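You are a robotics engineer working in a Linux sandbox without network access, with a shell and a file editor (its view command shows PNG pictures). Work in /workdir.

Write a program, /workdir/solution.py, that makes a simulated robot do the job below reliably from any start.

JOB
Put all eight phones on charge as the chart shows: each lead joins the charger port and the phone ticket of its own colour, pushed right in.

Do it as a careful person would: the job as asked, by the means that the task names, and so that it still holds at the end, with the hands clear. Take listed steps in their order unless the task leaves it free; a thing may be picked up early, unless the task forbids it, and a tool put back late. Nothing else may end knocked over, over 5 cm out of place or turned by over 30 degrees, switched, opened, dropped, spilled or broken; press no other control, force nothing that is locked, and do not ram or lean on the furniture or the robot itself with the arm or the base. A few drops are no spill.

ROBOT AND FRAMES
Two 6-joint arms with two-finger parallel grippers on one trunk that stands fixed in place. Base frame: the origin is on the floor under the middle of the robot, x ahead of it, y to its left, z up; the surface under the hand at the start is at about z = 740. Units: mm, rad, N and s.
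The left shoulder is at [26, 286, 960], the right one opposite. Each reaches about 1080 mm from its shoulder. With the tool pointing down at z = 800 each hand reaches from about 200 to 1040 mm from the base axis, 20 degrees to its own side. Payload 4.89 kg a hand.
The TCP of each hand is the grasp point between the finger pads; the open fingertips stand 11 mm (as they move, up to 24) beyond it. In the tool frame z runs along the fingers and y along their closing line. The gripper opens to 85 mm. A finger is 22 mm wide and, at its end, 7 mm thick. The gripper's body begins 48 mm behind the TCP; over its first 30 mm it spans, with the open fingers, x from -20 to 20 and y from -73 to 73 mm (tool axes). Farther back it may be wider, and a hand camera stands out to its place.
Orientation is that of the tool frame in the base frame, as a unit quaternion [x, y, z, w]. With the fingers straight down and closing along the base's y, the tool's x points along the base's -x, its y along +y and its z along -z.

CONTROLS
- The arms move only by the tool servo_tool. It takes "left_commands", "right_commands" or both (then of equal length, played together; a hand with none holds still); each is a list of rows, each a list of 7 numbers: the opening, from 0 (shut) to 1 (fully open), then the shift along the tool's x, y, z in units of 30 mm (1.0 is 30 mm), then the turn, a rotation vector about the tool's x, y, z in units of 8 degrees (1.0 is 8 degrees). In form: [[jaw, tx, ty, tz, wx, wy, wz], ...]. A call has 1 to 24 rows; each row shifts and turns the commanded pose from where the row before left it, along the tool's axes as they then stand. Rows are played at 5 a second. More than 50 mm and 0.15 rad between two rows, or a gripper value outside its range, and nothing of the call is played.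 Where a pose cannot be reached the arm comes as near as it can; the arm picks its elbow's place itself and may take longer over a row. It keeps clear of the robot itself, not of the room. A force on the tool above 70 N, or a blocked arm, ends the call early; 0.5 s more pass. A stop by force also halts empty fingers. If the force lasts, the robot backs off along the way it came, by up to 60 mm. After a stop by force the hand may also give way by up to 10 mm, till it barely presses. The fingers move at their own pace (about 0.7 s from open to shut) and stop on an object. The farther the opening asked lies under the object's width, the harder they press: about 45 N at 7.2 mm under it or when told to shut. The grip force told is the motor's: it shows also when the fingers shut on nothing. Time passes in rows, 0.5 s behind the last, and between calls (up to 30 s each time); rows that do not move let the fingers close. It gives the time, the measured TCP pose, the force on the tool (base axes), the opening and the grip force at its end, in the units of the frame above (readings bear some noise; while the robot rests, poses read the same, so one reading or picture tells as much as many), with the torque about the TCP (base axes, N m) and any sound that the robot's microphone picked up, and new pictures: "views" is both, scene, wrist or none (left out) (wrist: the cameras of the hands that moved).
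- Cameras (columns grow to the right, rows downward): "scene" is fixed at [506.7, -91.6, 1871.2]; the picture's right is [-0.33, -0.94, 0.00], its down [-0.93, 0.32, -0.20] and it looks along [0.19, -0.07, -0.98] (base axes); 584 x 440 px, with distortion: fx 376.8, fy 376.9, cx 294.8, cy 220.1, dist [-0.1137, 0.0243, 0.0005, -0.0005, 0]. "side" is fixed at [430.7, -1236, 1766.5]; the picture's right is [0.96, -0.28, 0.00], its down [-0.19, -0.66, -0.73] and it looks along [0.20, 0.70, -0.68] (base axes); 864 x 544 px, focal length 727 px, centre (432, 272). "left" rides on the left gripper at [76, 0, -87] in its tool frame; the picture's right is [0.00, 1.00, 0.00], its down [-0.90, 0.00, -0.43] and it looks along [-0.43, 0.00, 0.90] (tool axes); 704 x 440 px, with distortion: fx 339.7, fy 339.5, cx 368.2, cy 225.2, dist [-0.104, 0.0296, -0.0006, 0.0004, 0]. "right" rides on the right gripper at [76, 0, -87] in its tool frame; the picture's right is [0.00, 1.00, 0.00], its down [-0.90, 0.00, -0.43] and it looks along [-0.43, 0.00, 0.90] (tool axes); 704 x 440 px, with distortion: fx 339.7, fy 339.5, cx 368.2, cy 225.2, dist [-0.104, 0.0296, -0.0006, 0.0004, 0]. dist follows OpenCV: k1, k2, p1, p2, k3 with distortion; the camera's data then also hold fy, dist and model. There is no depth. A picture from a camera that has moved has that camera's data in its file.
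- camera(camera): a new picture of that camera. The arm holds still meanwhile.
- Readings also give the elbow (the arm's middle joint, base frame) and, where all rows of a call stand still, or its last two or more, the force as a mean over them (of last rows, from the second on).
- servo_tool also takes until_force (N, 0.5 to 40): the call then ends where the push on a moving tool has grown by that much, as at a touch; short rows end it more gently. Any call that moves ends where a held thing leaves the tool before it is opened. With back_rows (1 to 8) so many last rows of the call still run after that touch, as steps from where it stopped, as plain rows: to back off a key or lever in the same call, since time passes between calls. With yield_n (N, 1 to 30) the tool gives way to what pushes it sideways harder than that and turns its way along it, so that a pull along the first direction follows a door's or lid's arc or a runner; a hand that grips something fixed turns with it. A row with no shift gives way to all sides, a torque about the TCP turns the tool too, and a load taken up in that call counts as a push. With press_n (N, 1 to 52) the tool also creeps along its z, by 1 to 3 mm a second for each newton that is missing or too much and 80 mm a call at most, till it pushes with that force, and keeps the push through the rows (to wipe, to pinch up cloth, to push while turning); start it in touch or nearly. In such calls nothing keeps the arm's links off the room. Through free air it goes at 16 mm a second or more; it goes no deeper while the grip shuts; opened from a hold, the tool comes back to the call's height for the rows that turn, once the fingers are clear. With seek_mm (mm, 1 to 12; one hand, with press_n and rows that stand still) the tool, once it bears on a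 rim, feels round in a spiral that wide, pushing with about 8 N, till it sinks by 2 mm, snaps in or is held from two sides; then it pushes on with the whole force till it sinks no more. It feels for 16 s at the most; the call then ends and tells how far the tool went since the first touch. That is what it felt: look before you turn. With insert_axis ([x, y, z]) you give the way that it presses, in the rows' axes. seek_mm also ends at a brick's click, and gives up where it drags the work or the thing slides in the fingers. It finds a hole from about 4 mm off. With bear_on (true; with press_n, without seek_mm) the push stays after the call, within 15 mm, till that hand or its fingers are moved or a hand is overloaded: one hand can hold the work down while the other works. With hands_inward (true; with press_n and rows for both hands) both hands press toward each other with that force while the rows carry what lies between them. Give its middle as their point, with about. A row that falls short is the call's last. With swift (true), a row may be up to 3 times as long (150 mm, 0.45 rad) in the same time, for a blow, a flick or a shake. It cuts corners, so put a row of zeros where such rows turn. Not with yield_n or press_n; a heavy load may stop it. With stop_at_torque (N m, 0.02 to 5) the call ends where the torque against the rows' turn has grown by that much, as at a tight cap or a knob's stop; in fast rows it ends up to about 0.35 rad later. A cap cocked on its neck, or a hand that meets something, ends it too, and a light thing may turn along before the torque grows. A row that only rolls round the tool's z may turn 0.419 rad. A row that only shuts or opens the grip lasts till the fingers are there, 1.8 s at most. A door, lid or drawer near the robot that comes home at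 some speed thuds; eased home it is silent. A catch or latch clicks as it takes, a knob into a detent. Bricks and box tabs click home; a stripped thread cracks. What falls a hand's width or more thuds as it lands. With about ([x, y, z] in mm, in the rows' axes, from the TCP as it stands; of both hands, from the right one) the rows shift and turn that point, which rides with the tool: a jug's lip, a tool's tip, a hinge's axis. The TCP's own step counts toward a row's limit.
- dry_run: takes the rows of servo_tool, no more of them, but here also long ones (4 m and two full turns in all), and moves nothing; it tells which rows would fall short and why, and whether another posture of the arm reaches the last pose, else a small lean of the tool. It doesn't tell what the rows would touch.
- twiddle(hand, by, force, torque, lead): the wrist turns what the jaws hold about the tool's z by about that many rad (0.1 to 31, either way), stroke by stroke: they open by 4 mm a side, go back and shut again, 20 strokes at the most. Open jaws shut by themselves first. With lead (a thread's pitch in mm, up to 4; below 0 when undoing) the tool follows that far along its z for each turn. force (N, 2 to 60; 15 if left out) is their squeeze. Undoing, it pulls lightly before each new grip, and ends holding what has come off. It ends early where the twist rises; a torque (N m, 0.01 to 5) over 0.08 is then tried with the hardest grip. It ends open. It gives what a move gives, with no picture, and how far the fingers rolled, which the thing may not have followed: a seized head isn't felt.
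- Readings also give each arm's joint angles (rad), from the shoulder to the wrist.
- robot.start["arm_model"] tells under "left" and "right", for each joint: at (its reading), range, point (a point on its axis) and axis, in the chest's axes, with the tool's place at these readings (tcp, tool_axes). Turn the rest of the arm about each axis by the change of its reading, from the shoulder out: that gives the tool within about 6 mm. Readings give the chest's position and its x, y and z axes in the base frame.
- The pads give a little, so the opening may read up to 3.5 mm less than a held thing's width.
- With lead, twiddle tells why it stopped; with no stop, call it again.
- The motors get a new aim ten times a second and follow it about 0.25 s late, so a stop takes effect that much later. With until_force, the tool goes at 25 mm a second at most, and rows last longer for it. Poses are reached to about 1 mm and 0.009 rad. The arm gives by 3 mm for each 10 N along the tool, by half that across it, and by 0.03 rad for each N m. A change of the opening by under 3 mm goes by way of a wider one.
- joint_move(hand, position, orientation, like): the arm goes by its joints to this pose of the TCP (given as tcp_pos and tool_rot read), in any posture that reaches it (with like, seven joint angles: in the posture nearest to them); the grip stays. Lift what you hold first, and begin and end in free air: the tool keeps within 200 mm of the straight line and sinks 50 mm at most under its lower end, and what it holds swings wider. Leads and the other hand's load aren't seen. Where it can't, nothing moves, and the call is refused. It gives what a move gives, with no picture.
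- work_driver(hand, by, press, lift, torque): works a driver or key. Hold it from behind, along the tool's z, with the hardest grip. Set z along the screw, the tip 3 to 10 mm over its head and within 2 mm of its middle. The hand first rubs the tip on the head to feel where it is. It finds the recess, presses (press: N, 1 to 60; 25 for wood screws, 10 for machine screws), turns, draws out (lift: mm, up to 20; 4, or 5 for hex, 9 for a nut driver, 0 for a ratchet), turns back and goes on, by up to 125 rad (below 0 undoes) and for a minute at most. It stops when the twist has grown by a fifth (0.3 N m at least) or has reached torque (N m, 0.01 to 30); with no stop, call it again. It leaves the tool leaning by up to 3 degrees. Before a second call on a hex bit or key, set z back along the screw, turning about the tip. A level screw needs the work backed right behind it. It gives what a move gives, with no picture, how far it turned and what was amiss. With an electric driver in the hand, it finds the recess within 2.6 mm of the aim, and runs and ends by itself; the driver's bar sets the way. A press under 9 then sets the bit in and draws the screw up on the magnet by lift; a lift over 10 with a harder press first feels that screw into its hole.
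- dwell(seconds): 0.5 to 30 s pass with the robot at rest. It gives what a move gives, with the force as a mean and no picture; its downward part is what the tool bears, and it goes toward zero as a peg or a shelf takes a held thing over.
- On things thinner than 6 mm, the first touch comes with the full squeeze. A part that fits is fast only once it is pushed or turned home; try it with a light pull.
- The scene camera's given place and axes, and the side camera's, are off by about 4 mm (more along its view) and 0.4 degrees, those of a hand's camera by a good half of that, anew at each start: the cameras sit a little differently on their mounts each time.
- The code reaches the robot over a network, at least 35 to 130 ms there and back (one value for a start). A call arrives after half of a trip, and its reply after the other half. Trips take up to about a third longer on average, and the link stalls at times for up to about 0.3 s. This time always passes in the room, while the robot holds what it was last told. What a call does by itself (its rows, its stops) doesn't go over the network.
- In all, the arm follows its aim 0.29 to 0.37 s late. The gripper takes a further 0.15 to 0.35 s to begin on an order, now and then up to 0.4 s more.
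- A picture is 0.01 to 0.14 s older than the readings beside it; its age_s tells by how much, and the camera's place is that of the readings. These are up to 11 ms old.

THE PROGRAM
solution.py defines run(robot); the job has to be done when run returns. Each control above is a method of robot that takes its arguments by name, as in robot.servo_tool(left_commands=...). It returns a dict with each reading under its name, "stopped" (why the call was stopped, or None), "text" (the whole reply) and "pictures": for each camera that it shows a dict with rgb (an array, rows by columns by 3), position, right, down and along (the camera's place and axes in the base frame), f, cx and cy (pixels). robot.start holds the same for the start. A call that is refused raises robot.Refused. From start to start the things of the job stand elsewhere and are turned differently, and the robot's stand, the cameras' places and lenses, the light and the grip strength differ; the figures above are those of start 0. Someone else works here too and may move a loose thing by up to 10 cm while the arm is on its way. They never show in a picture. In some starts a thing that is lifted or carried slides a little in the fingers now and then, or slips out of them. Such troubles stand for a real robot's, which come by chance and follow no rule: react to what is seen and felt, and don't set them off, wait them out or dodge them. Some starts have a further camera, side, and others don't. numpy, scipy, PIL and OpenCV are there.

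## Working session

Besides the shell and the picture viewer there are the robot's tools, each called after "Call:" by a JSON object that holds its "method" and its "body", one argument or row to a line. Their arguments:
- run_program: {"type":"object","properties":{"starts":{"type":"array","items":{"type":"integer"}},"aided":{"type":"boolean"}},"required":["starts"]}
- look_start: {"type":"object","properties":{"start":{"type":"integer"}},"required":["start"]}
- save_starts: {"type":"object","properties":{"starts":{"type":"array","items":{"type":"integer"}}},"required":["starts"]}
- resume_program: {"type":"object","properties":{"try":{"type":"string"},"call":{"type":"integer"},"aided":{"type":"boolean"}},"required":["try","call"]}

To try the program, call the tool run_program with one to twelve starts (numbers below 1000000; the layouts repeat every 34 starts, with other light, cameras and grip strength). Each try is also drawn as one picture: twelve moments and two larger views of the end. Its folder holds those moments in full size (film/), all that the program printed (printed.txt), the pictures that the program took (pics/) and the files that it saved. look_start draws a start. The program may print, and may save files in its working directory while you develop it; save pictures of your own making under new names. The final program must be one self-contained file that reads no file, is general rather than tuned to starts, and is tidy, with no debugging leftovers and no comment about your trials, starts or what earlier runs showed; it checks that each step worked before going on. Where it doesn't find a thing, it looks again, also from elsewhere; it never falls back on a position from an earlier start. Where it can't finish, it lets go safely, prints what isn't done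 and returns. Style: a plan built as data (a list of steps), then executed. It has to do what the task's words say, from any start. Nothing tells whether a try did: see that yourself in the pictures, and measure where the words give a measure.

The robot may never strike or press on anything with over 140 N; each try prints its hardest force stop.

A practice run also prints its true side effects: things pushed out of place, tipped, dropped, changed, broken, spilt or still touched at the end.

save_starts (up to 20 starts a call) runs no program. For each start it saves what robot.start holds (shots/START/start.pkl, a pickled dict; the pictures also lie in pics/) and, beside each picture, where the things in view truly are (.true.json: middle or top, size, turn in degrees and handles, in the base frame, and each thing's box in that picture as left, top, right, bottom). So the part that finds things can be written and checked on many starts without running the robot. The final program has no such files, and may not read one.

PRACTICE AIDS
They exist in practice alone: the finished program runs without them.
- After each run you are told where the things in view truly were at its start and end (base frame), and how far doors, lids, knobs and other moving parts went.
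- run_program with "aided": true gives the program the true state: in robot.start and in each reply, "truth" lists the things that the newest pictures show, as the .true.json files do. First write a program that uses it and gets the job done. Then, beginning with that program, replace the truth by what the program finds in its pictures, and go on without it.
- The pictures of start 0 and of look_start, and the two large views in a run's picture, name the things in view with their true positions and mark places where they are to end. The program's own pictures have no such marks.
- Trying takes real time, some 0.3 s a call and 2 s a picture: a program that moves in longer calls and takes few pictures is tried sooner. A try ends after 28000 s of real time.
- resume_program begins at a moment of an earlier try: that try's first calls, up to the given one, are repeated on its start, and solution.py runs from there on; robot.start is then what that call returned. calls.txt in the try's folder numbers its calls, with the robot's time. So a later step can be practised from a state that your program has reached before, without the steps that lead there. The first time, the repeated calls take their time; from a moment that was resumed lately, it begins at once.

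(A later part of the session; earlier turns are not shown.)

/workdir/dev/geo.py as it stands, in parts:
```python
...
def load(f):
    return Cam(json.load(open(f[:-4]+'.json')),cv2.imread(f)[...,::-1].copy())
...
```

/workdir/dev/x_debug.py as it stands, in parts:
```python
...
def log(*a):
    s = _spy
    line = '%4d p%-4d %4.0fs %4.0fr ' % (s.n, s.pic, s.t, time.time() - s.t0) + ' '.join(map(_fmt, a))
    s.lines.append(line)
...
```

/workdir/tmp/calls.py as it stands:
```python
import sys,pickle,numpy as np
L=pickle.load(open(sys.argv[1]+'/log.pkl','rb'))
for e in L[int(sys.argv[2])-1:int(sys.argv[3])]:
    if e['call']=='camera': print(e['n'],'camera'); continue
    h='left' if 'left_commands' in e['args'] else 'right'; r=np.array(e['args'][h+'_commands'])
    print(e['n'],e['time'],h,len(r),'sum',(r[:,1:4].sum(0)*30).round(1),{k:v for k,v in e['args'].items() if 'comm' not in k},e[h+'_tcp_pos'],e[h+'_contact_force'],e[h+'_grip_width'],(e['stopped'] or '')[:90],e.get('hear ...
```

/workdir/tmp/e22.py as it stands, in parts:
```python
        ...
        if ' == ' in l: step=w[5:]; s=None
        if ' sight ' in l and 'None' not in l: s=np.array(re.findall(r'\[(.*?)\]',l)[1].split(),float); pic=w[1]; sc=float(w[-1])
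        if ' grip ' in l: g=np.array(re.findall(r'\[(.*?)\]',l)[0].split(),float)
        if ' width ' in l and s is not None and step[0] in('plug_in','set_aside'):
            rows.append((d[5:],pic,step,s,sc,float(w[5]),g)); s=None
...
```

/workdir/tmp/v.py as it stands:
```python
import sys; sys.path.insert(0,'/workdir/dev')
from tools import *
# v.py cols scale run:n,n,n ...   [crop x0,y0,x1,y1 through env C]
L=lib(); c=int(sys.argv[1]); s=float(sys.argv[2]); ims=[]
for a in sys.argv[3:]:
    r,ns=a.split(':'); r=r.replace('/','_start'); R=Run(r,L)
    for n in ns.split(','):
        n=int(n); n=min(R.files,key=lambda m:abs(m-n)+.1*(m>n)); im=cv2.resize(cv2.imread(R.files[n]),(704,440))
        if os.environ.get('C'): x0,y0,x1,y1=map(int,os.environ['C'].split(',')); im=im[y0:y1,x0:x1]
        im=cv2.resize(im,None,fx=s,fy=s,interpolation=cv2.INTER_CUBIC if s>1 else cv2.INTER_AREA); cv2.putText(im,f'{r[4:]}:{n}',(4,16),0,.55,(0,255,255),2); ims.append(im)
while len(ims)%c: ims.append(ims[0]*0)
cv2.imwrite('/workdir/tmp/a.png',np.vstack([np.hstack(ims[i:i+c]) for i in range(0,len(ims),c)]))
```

```bash
cd /workdir; sed -i "s/if ' grip ' in l:/if len(w)>4 and w[4]=='grip':/; s/if ' width ' in l and/if len(w)>4 and w[4]=='width' and/; s/if ' sight ' in l and/if len(w)>4 and w[4]=='sight' and/" tmp/e22.py; python tmp/e22.py; C=250,100,490,330 python tmp/v.py 4 1.45 017/3:368,371,421,424 017/15:243,246 017/16:180,183
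```

```text
015_start0 p107 plug_in red phone round h 4.5 lean -0 roll -0 sc 0.98 handroll 0 width 8.6
015_start0 p232 plug_in green phone round h 4.5 lean 0 roll 0 sc 0.98 handroll 0 width 8.7
015_start0 p469 plug_in yellow charger usb h 4.0 lean -0 roll -0 sc 0.71 handroll 0 width 13.7
015_start0 p512 plug_in yellow charger usb h 4.0 lean 0 roll -0 sc 0.71 handroll 0 width 15.6
015_start0 p631 plug_in purple phone round h 5.0 lean -8 roll -19 sc 0.67 handroll 0 width 8.5
015_start16 p508 plug_in red phone round h 8.9 lean 2 roll -7 sc 0.85 handroll 0 width 9.2
015_start2 p70 plug_in white charger usb h 4.0 lean 0 roll 0 sc 0.93 handroll 0 width 15.7
015_start2 p507 plug_in blue phone flat h 4.9 lean -0 roll -31 sc 0.87 handroll 0 width 13.7
015_start21 p179 plug_in red phone round h 4.5 lean -0 roll 0 sc 0.91 handroll 0 width 8.7
015_start21 p317 plug_in green charger usb h 4.5 lean -14 roll -7 sc 0.87 handroll 0 width 16.4
015_start21 p396 plug_in orange charger usb h 4.7 lean -9 roll -6 sc 0.80 handroll 0 width 16.1
015_start21 p567 plug_in white phone flat h 4.6 lean -6 roll 22 sc 0.87 handroll 0 width 13.6
015_start21 p614 plug_in white phone flat h 4.0 lean -6 roll 13 sc 0.76 handroll 0 width 12.6
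015_start21 p716 plug_in yellow phone flat h 8.1 lean 12 roll -9 sc 0.76 handroll 0 width 0.1
015_start21 p753 plug_in yellow phone flat h 3.6 lean -24 roll 11 sc 0.78 handroll 0 width 0.2
015_start21 p807 plug_in yellow phone flat h 3.3 lean -0 roll 0 sc 0.67 handroll 0 width 12.8
015_start29 p349 plug_in purple phone round h 4.5 lean 0 roll 0 sc 0.94 handroll 0 width 8.7
017_start0 p184 plug_in green phone round h 4.5 lean -0 roll 0 sc 0.97 handroll 0 width 8.7
017_start0 p246 plug_in orange charger usb h 4.0 lean -0 roll -0 sc 0.94 handroll -6 width 16.2
017_start0 p269 plug_in orange phone flat h 8.4 lean 7 roll 90 sc 0.87 handroll 0 width 6.7
017_start15 p92 plug_in pink charger usb h 8.3 lean 0 roll 91 sc 0.65 handroll 0 width 8.5
017_start15 p246 plug_in red charger usb h 9.9 lean 5 roll 92 sc 0.61 handroll 0 width 12.8
017_start15 p409 plug_in red charger usb h 10.2 lean 6 roll 94 sc 0.58 handroll 0 width 12.7
017_start16 p183 plug_in white phone flat h 8.9 lean 9 roll 94 sc 0.78 handroll 0 width 6.7
017_start16 p198 plug_in white phone flat h 10.4 lean 13 roll 87 sc 0.71 handroll 0 width 6.7
017_start16 p229 plug_in white phone flat h 7.4 lean 4 roll 73 sc 0.67 handroll 0 width 7.3
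017_start16 p244 plug_in white phone flat h 8.9 lean 8 roll 92 sc 0.71 handroll 0 width 7.1
017_start16 p259 plug_in white phone flat h 8.1 lean 6 roll 94 sc 0.73 handroll 0 width 7.2
017_start16 p319 plug_in white phone flat h 9.3 lean 9 roll 94 sc 0.69 handroll 0 width 7.0
017_start16 p334 plug_in white phone flat h 9.4 lean 6 roll 85 sc 0.70 handroll 0 width 6.7
017_start16 p379 plug_in white phone flat h 8.5 lean 7 roll 97 sc 0.70 handroll 0 width 7.1
017_start16 p410 plug_in white phone flat h 9.5 lean 10 roll 94 sc 0.72 handroll 0 width 6.8
017_start16 p441 plug_in white phone flat h 7.1 lean 3 roll 95 sc 0.74 handroll 0 width 7.2
017_start16 p472 plug_in white phone flat h 7.7 lean 5 roll 94 sc 0.75 handroll 0 width 6.8
017_start16 p503 plug_in white phone flat h 8.1 lean 6 roll 95 sc 0.76 handroll 0 width 7.0
017_start2 p162 plug_in green phone round h 4.5 lean -0 roll -0 sc 0.94 handroll 0 width 8.6
017_start2 p206 plug_in pink phone flat h 3.3 lean -0 roll -0 sc 0.83 handroll 0 width 11.5
017_start2 p325 plug_in purple charger usb h 4.0 lean -0 roll 0 sc 0.90 handroll 0 width 15.7
017_start2 p349 plug_in purple phone round h 4.5 lean 0 roll 0 sc 0.96 handroll 0 width 8.7
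017_start2 p369 plug_in red charger usb h 4.0 lean 0 roll -0 sc 0.97 handroll 0 width 15.7
017_start2 p394 plug_in red phone round h 4.5 lean -9 roll 0 sc 0.88 handroll 0 width 8.7
017_start21 p273 plug_in green phone round h 4.5 lean -0 roll -0 sc 0.97 handroll 0 width 8.6
017_start21 p464 plug_in purple charger usb h 4.0 lean -0 roll 0 sc 0.97 handroll 0 width 15.7
017_start25 p114 set_aside purple charger usb h 4.0 lean -0 roll 0 sc 0.99 handroll 0 width 15.7
017_start25 p164 plug_in blue phone flat h 7.1 lean 3 roll 90 sc 0.88 handroll -0 width 6.8
017_start25 p241 plug_in orange charger usb h 14.2 lean 17 roll 77 sc 0.53 handroll -0 width 0.3
017_start27 p36 set_aside green charger usb h 4.0 lean 0 roll 0 sc 0.86 handroll 6 width 16.3
017_start27 p161 plug_in white charger usb h 4.0 lean -0 roll 0 sc 0.65 handroll 0 width 15.5
017_start3 p90 plug_in pink charger usb h 4.0 lean -0 roll -0 sc 0.91 handroll 0 width 15.7
017_start3 p219 plug_in white charger usb h 9.3 lean 7 roll 32 sc 0.61 handroll 0 width 15.9
017_start3 p371 plug_in orange charger usb h 5.8 lean -5 roll 18 sc 0.87 handroll 0 width 18.0
017_start3 p424 plug_in orange charger usb h 7.0 lean -4 roll 33 sc 0.84 handroll 0 width 17.5
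017_start3 p477 plug_in orange charger usb h 6.9 lean -2 roll 32 sc 0.85 handroll 0 width 17.4
017_start3 p547 plug_in orange charger usb h 7.1 lean -1 roll 34 sc 0.80 handroll 0 width 17.7
017_start3 p600 plug_in orange charger usb h 7.2 lean -4 roll 36 sc 0.85 handroll 0 width 17.7
017_start3 p653 plug_in orange charger usb h 7.2 lean -3 roll 36 sc 0.82 handroll 0 width 17.7
017_start3 p754 plug_in orange charger usb h 7.0 lean -2 roll 34 sc 0.85 handroll 0 width 16.9
017_start31 p196 plug_in white phone flat h 5.5 lean 2 roll 29 sc 0.80 handroll -0 width 12.0
017_start31 p422 plug_in orange phone flat h 6.4 lean 1 roll 63 sc 0.85 handroll 0 width 6.7
017_start6 p132 plug_in red phone round h 4.5 lean 0 roll -0 sc 0.99 handroll 0 width 8.7
017_start6 p205 plug_in green phone round h 4.5 lean -0 roll -0 sc 0.98 handroll 0 width 8.7
017_start6 p268 plug_in orange charger usb h 4.0 lean -0 roll -0 sc 0.89 handroll 0 width 15.5
017_start9 p113 set_aside white charger usb h 4.0 lean -0 roll -0 sc 0.72 handroll 0 width 15.7
017_start9 p163 plug_in yellow phone flat h 7.4 lean 4 roll 91 sc 0.85 handroll 0 width 6.9
017_start9 p216 plug_in green phone round h 4.5 lean -0 roll 0 sc 0.90 handroll 0 width 8.7
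017_start9 p443 plug_in white charger usb h 4.6 lean -8 roll -6 sc 0.74 handroll 0 width 16.0
usb 212 [15.7 15.9 16.  16.1 16.3]
flat 115 [ 6.7 11.8 12.  12.1 12.3]
round 61 [8.6 8.8 9.  9.2 9.4]
```

View /workdir/tmp/a.png

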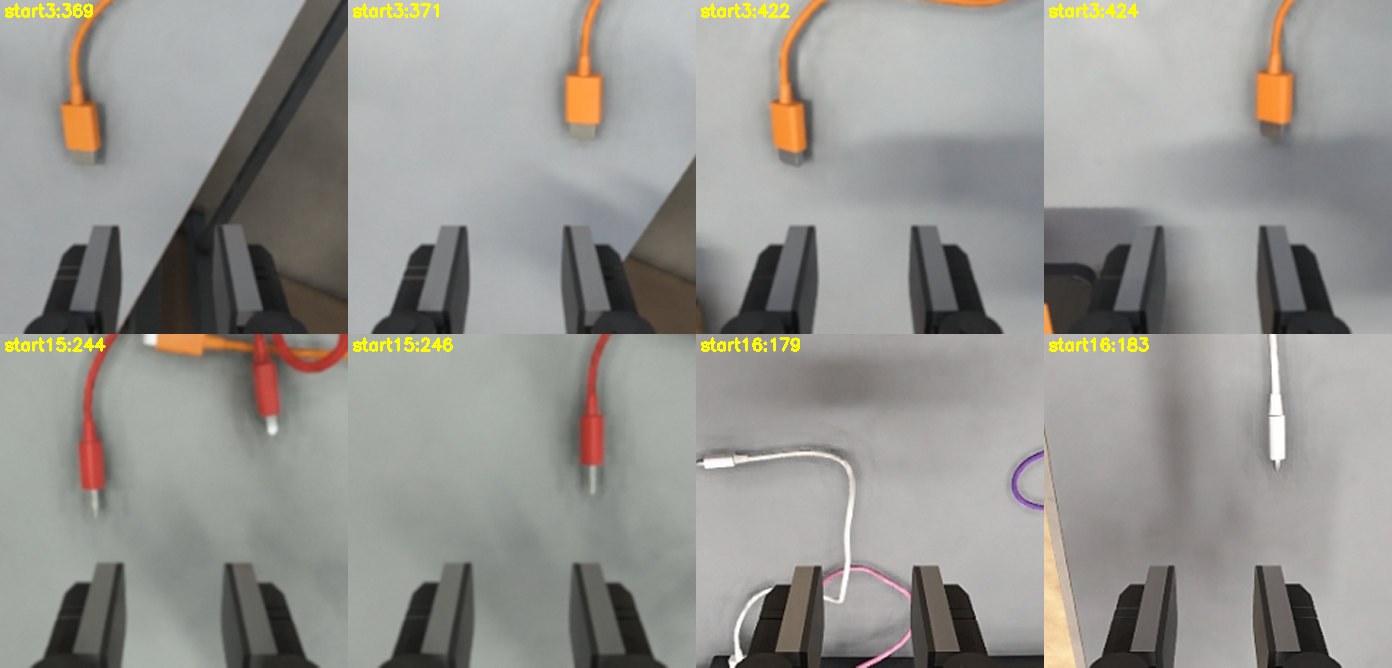

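```bash
cd /workdir; X=1 A=1 R=173,173 W=170 python tmp/tr.py 017/16 | head -5; grep -n "p173 \|p183 \|p198 " runs/017_start16/log.txt | cut -c1-200; python tmp/calls.py runs/017_start16 196 208 | cut -c1-330; grep ' site ' runs/017_start16/log.txt | cut -c1-80
```

```text
##### runs/017_start16
73: 174 p173   426s 1066r enter [3.4 0.5 -0.2 -0.2] [-6.5 2.7 1.0] False
74: 175 p173   428s 1074r push -0.38 [-22.3 1.5 4.8] ['snap'] False
75: 177 p173   432s 1079r == plug_in white phone
76: 183 p183   442s 1097r sight right [-176.3 -169.8 3.2 -90.9 0.1 0.0] 0.56 -> [-175.9 -167.4 8.9 -88.0 8.7 94.0] 0.78
77: 183 p183   442s 1097r grip right [-176.6 -147.1 25.9 -88.0 8.7 0.0] 16.50 0.00
78: 185 p183   448s 1104r down [-0.6 -0.9 0.6 -0.1 0.0 0.1] [-0.2 0.0 0.7] False
79: 186 p183   449s 1106r width 6.70 [-0.4 -0.1 0.6]
80: 187 p183   451s 1111r place [-220.0 -117.5 -88.0] 13.32
81: 198 p198   470s 1152r sight right [-227.5 -129.3 9.5 -114.2 -0.0 84.3] 0.73 -> [-227.1 -129.0 10.4 -112.8 12.7 86.7] 0.71
82: 198 p198   470s 1153r grip left [-227.9 -130.8 28.9 -112.8 12.7 0.0] 16.50 0.00
83: 202 p198   484s 1166r down [0.3 1.4 0.1 0.2 0.0 -0.2] [0.3 0.5 -0.5] False
84: 203 p198   486s 1169r width 6.70 [0.0 -0.5 0.0]
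85: 205 p198   488s 1175r FAILED the left hand didn't arrive
86: 205 p198   488s 1176r place [-220.0 -117.5 -112.9] 2.71
87: 210 p198   496s 1195r TROUBLE the left hand didn't arrive
88: 210 p198   496s 1195r == survey_leads
196 camera
197 469.7 right 3 sum [-11.3 -69.8  -1.7] {} [570.3, -300.1, 875.5] [0.3, -0.3, -0.6] 21.9   []
198 camera
199 475.7 right 15 sum [-190.8 -211.9 -155.3] {} [458.5, -618.7, 1029.7] [-0.6, -0.4, 0.6] 21.9   []
200 481.3 left 24 sum [-668.  -370.1  301.3] {} [596.1, -311.8, 813.8] [-0.4, 0.1, -0.7] 17.0   []
201 482.4 left 2 sum [ 6.7  0.  29.9] {} [596.8, -312.8, 782.7] [-0.3, -0.1, 1.0] 17.0   []
202 484.4 left 6 sum [ 4.1  0.1 13.4] {'until_force': 5} [597.6, -310.5, 768.9] [0.3, 0.5, -0.5] 17.0   []
203 485.7 left 1 sum [0. 0. 0.] {} [597.5, -311.5, 768.9] [0.0, -0.5, 0.0] 6.7   []
204 487.1 left 3 sum [-12.1 -10.1 -98. ] {} [588.5, -305.3, 867.5] [0.7, 0.3, -0.3] 6.7   []
205 488.2 left 16 sum [-41.  79. -82.] {} [597.4, -301.9, 871.9] [-0.5, -0.3, 0.2] 6.7   ['left hand out of reach, approached as far as the arm can']
206 489.5 left 2 sum [3.4 1.3 4.1] {} [599.1, -298.7, 867.9] [0.6, 0.8, -0.3] 6.7   []
207 491.2 left 5 sum [-3.4  5.3 91.2] {} [602.7, -304.1, 776.3] [-0.2, -0.1, 0.3] 6.7   []
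208 492.8 left 4 sum [ 0.4  0.1 11.1] {'until_force': 5} [603.5, -304.1, 765.8] [0.4, 0.8, 2.0] 6.7   []
  18 p18     28s   52r site [825.1 -180.9 769.8] 0.04 0.92 left:-1.427,0.600,-1.
```

```bash
cd /workdir; cat tmp/calls.py; sed -n 200,206p runs/017_start16/calls.txt | cut -c1-400; python - <<'EOF'
import pickle
L=pickle.load(open('runs/017_start16/log.pkl','rb'))
for e in L[198:206]:
    print(e['n'],{k:v for k,v in e.items() if k in('left_tcp_pos','left_joint angles','stopped','left_elbow')}, [k for k in e if k not in L[190]])
s=pickle.load(open('shots/16/start.pkl','rb')); print(s['arm_model']['left']['range'], s['chest position'])
EOF
```

```text
import sys,pickle,numpy as np
L=pickle.load(open(sys.argv[1]+'/log.pkl','rb'))
for e in L[int(sys.argv[2])-1:int(sys.argv[3])]:
    if e['call']=='camera': print(e['n'],'camera'); continue
    h='left' if 'left_commands' in e['args'] else 'right'; r=np.array(e['args'][h+'_commands'])
    print(e['n'],e['time'],h,len(r),'sum',(r[:,1:4].sum(0)*30).round(1),{k:v for k,v in e['args'].items() if 'comm' not in k},e[h+'_tcp_pos'],e[h+'_contact_force'],e[h+'_grip_width'],(e['stopped'] or '')[:90],e.get('heard',''),[k for k in e if 'short' in k or 'reach' in k])
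200 481.3 s servo_tool
201 482.4 s servo_tool
202 484.4 s servo_tool
203 485.7 s servo_tool
204 487.1 s servo_tool
205 488.2 s servo_tool
206 489.5 s servo_tool
199 {'stopped': None, 'left_tcp_pos': [459.0, 618.3, 1028.2], 'left_joint angles': [-0.768, -0.12, 0.0, 1.979, 1.859, 1.569, -0.766], 'left_elbow': [29.5, 381.5, 1382.5]} []
200 {'stopped': None, 'left_tcp_pos': [596.1, -311.8, 813.8], 'left_joint angles': [0.733, 1.159, 0.0, 0.637, 1.868, 1.36, -1.227], 'left_elbow': [345.7, 152.6, 1130.7]} ["left joints allow a turn about the tool's z of"]
201 {'stopped': None, 'left_tcp_pos': [596.8, -312.8, 782.7], 'left_joint angles': [0.733, 1.194, 0.0, 0.649, 1.913, 1.36, -1.227], 'left_elbow': [349.3, 148.9, 1119.1]} ["left joints allow a turn about the tool's z of"]
202 {'stopped': None, 'left_tcp_pos': [597.6, -310.5, 768.9], 'left_joint angles': [0.731, 1.204, 0.0, 0.663, 1.939, 1.36, -1.229], 'left_elbow': [350.8, 149.0, 1111.1]} ["left joints allow a turn about the tool's z of"]
203 {'stopped': None, 'left_tcp_pos': [597.5, -311.5, 768.9], 'left_joint angles': [0.733, 1.206, 0.0, 0.661, 1.941, 1.365, -1.234], 'left_elbow': [348.1, 149.6, 1111.7]} ["left joints allow a turn about the tool's z of"]
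204 {'stopped': None, 'left_tcp_pos': [588.5, -305.3, 867.5], 'left_joint angles': [0.791, 1.197, 0.0, 0.387, 1.583, 1.571, -1.182], 'left_elbow': [333.1, 135.0, 1115.8]} ["left joints allow a turn about the tool's z of"]
205 {'stopped': None, 'left_tcp_pos': [597.4, -301.9, 871.9], 'left_joint angles': [0.771, 1.349, 0.0, 0.056, 1.354, 1.538, -1.047], 'left_elbow': [352.4, 127.2, 1054.5]} ['left hand out of reach, approached as far as the arm can', "left joints allow a turn about the tool's z of"]
206 {'stopped': None, 'left_tcp_pos': [599.1, -298.7, 867.9], 'left_joint angles': [0.778, 1.199, 0.0, 0.384, 1.585, 1.576, -1.189], 'left_elbow': [337.8, 136.0, 1113.2]} ["left joints allow a turn about the tool's z of"]
[[-2.96706, 2.96706], [-1.65806, 1.95477], [0.0, 0.0], [0.03491, 2.86234], [-1.15192, 4.76475], [-2.96706, 2.96706], [-3.05433, 3.05433]] [0.1, 0.1, 960.1]
```

```bash
cd /workdir; W=150 python tmp/tr.py 017/2 017/21 017/6 017/25 | cut -c1-260; grep -h " hold " runs/017_start2/log.txt runs/017_start21/log.txt | cut -c1-140 | awk '{$1="";$3="";$4="";print}' | head -40
```

```text
##### runs/017_start2
ok: p0:loca p0:meas p18:surv p31:set_-ora-cha p36:surv p59:set_-pur-cha p64:surv
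p87 == plug_in red charger
p92 sight right [-70 376 4 86 1 0] 0.95 -> [-70 376 4 85 0 0] 0.95
p92 grip right [-73 359 24 85 0 0] 23.50 156.42
p92 TROUBLE other leads crowd the plug
ok: p92:surv p105:set_-yel-cha p110:surv p133:gre-cha p152:gre-pho p173:pin-cha p196:pin-pho
p217 == plug_in blue charger
p226 sight left [-90 495 4 93 0 -1] 0.94 -> [-91 495 4 93 0 0] 0.92
p226 grip left [-91 477 24 93 0 0] 23.50 52.20
p226 width 16.20 
p226 HEARD thud
p226 place [-155 470 -165] 22.42
p244 sight right [-175 482 4 172 0 0] 0.96 -> [-175 482 3 172 -17 -1] 0.87
p244 grip right [-159 480 27 172 0 0] 26.00 0.00
p244 width 16.20 
p250 landing [-220 -125] 0.00 side -1.00 aside 0.00
p253 hold [0 0 0] [0 12 0] 0.68
p253 place [-175 190 90] 72.35
p253 TROUBLE the plug slid in the fingers
ok: p253:surv p273:whi-cha p297:whi-pho p317:pur-cha p339:pur-pho p361:red-cha p384:red-pho p404:ora-cha p426:ora-pho p448:yel-cha p470:yel-pho p492:blu-cha p521:blu-pho p547:insp p565:park
##### runs/017_start21
ok: p0:loca p0:meas p18:surv p31:set_-pin-cha p36:surv p59:set_-pur-cha p64:surv p88:set_-ora-cha p92:surv p115:red-cha p133:red-pho p153:ora-cha p176:ora-pho p197:yel-cha p220:yel-pho p242:gre-cha p263:gre-pho
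p284 == plug_in pink charger
p292 sight right [-84 -534 4 -89 0 -2] 0.92 -> [-84 -534 4 -88 0 0] 0.82
p292 grip right [-85 -517 24 -88 0 0] 26.00 0.00
p292 width 15.90 
p298 landing [-220 -9] 0.00 side 1.00 aside 0.00
p301 hold [-1 0 0] [0 -9 0] 0.70
p301 place [25 -390 15] 9.18
p301 TROUBLE the plug slid in the fingers
ok: p301:surv p321:whi-cha p343:whi-pho p364:blu-cha p387:blu-pho p407:pin-cha p430:pin-pho p455:pur-cha p480:pur-pho p504:insp p527:park
##### runs/017_start6
ok: p0:loca p0:meas p18:surv p31:set_-ora-cha p35:surv p58:set_-pin-cha p62:surv
p85 == set_aside purple charger
p89 sight left [-221 58 4 114 0 0] 0.96 -> [-222 58 4 114 0 0] 0.95
p89 grip left [-216 42 24 114 0 0] 23.50 13.46
p89 TROUBLE something is in the fingers' way
ok: p89:surv p105:red-cha p122:red-pho p144:set_-pur-cha p152:surv p175:gre-cha p195:gre-pho p216:blu-cha p237:blu-pho p259:ora-cha p283:ora-pho p303:yel-cha p327:yel-pho p347:pin-cha p368:pin-pho p388:whi-cha p410:whi-pho p432:pur-cha p454:pur-pho p474:insp p
##### runs/017_start25
ok: p0:loca p0:meas p18:surv p30:set_-gre-cha p34:surv p56:set_-ora-cha p60:surv p82:set_-blu-cha p87:surv p110:set_-pur-cha p114:surv p136:blu-cha p153:blu-pho p186:red-cha p207:red-pho
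p227 == plug_in orange charger
p235 sight right [-113 349 4 -25 0 97] 0.85 -> [-114 348 4 -28 0 0] 0.48
p241 sight right [-115 350 9 -24 0 77] 0.73 -> [-116 350 14 -27 16 76] 0.53
p241 grip right [-115 350 32 -27 16 0] 18.00 0.52
p241 width 0.30 
p241 TROUBLE the fingers shut on nothing
ok: p241:surv p258:yel-cha p275:yel-pho p296:gre-cha p318:gre-pho p338:whi-cha p359:whi-pho p379:pur-cha p400:pur-pho
p420 == plug_in pink charger
p428 sight right [-192 -94 4 -91 0 -1] 0.89 -> [-193 -95 4 -89 0 0] 0.78
p428 grip right [-194 -77 24 -89 0 0] 23.50 60.03
p428 TROUBLE something is in the fingers' way
ok: p428:surv p443:free-pin p449:surv p471:ora-cha p496:ora-pho p517:pin-cha p543:pin-pho p563:insp p581:park
 p147   hold [16.3 0.0 -22.2] 0.09 seen [2.9 0.2 -2.2] [-0.2 2.1 0.1] 0.73
 p168   hold [16.5 -0.0 -21.2] 0.13 seen [0.5 0.5 -0.4] [0.2 -0.1 -0.0] 0.63
 p190   hold [18.1 0.0 -20.3] 0.10 seen [-0.1 0.2 -0.4] [-0.2 -2.8 0.0] 0.80
 p212   hold [18.7 0.0 -20.9] -0.02 seen [-0.6 0.2 0.0] [-0.1 -3.5 -0.0] 0.70
 p253   hold [17.8 0.0 -23.7] 17.95 seen [0.3 0.6 0.9] [0.2 12.0 -0.1] 0.68
 p287   hold [17.9 0.0 -20.5] 0.06 seen [0.6 0.3 0.1] [0.3 -0.5 0.1] 0.48
 p313   hold [17.4 0.0 -21.5] 0.21 seen [-0.1 0.1 0.1] [-0.2 0.5 0.0] 0.36
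 p334   hold [19.2 0.0 -20.3] 0.16 seen [1.2 0.7 -1.5] [-0.2 -3.0 -0.2] 0.72
 p355   hold [17.9 0.0 -19.7] -0.43 seen [0.2 0.3 -0.4] [-0.3 -1.3 0.0] 0.69
 p378   hold [17.2 -0.0 -20.4] 0.11 seen [1.2 0.4 -1.0] [-0.5 -2.2 -0.1] 0.69
 p400   hold [17.9 -0.0 -20.0] 8.56 seen [-0.1 0.5 -0.0] [0.3 -1.0 -0.1] 0.75
 p421   hold [16.5 -0.0 -21.2] -0.16 seen [1.7 0.3 -1.7] [-0.0 -3.5 -0.1] 0.76
 p442   hold [17.8 0.0 -25.3] 5.76 seen [1.0 0.6 -0.6] [-0.1 0.6 0.0] 0.77
 p465   hold [18.2 0.0 -21.4] 0.11 seen [-0.2 0.3 0.0] [-0.3 -3.9 0.0] 0.76
 p486   hold [16.6 -0.0 -21.2] -0.17 seen [0.2 0.3 0.3] [-0.1 -1.0 -0.0] 0.70
 p509   hold [17.6 0.0 -20.7] 0.36 seen [1.9 0.2 -2.3] [-0.2 -6.0 -0.2] 0.86
 p541   hold [17.0 0.0 -21.0] -0.02 seen [1.4 0.3 -1.2] [-0.1 -1.1 0.0] 0.91
 p129   hold [16.1 -0.0 -23.5] 0.16 seen [1.3 0.2 -1.0] [0.2 0.7 -0.0] 0.78
 p149   hold [17.9 0.0 -23.6] 6.19 seen [-0.1 -0.2 -0.2] [-0.7 -1.9 -0.0] 0.62
 p170   hold [17.3 -0.0 -21.5] -0.03 seen [0.9 0.1 -1.2] [-0.2 -1.6 -0.1] 0.84
 p192   hold [19.0 0.0 -22.1] -0.48 seen [0.9 0.1 -0.9] [-0.6 -1.3 -0.0] 0.86
 p215   hold [19.0 -0.0 -20.0] 0.18 seen [-0.1 0.1 -0.3] [-0.1 1.6 -0.1] 0.71
 p236   hold [15.0 0.0 -23.4] 5.98 seen [-0.3 0.4 0.6] [-0.0 -0.3 0.0] 0.59
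 p259   hold [17.1 0.0 -19.8] -0.16 seen [2.3 -0.0 -2.3] [-0.3 1.2 -0.1] 0.78
 p279   hold [18.7 0.0 -21.1] -0.11 seen [1.2 0.4 -0.8] [0.7 1.9 -0.1] 0.72
 p301   hold [17.9 0.0 -21.1] -0.08 seen [-1.5 0.3 0.6] [-0.6 -9.6 0.0] 0.70
 p335   hold [16.9 -0.0 -21.0] 0.12 seen [0.1 -0.2 0.6] [0.0 1.5 -0.1] 0.60
 p359   hold [20.1 0.0 -20.7] 0.00 seen [0.3 0.5 0.1] [-0.9 -0.5 -0.1] 0.52
 p381   hold [16.1 -0.0 -20.4] 0.10 seen [1.7 0.1 -2.0] [0.0 2.1 -0.1] 0.83
 p403   hold [17.9 -0.0 -20.8] -0.01 seen [1.2 0.1 -1.1] [-0.2 0.3 -0.0] 0.72
 p424   hold [17.6 0.0 -23.7] 11.61 seen [-0.7 0.1 0.4] [-0.3 -4.2 0.1] 0.63
 p446   hold [19.1 0.0 -21.0] 0.09 seen [-1.1 0.4 0.8] [0.3 -2.5 0.0] 0.58
 p474   hold [19.1 0.0 -20.0] 0.00 seen [1.5 0.2 -2.5] [-0.0 -2.6 -0.1] 0.78
 p496   hold [17.4 0.0 -21.7] 0.30 seen [-0.3 0.6 -0.9] [0.0 1.5 -0.1] 0.64
```

```bash
cd /workdir; C=230,60,500,300 python tmp/v.py 4 1.3 017/25:233,235,239,241 017/25:426,428 017/6:87,89
```

```text
(no output)
```

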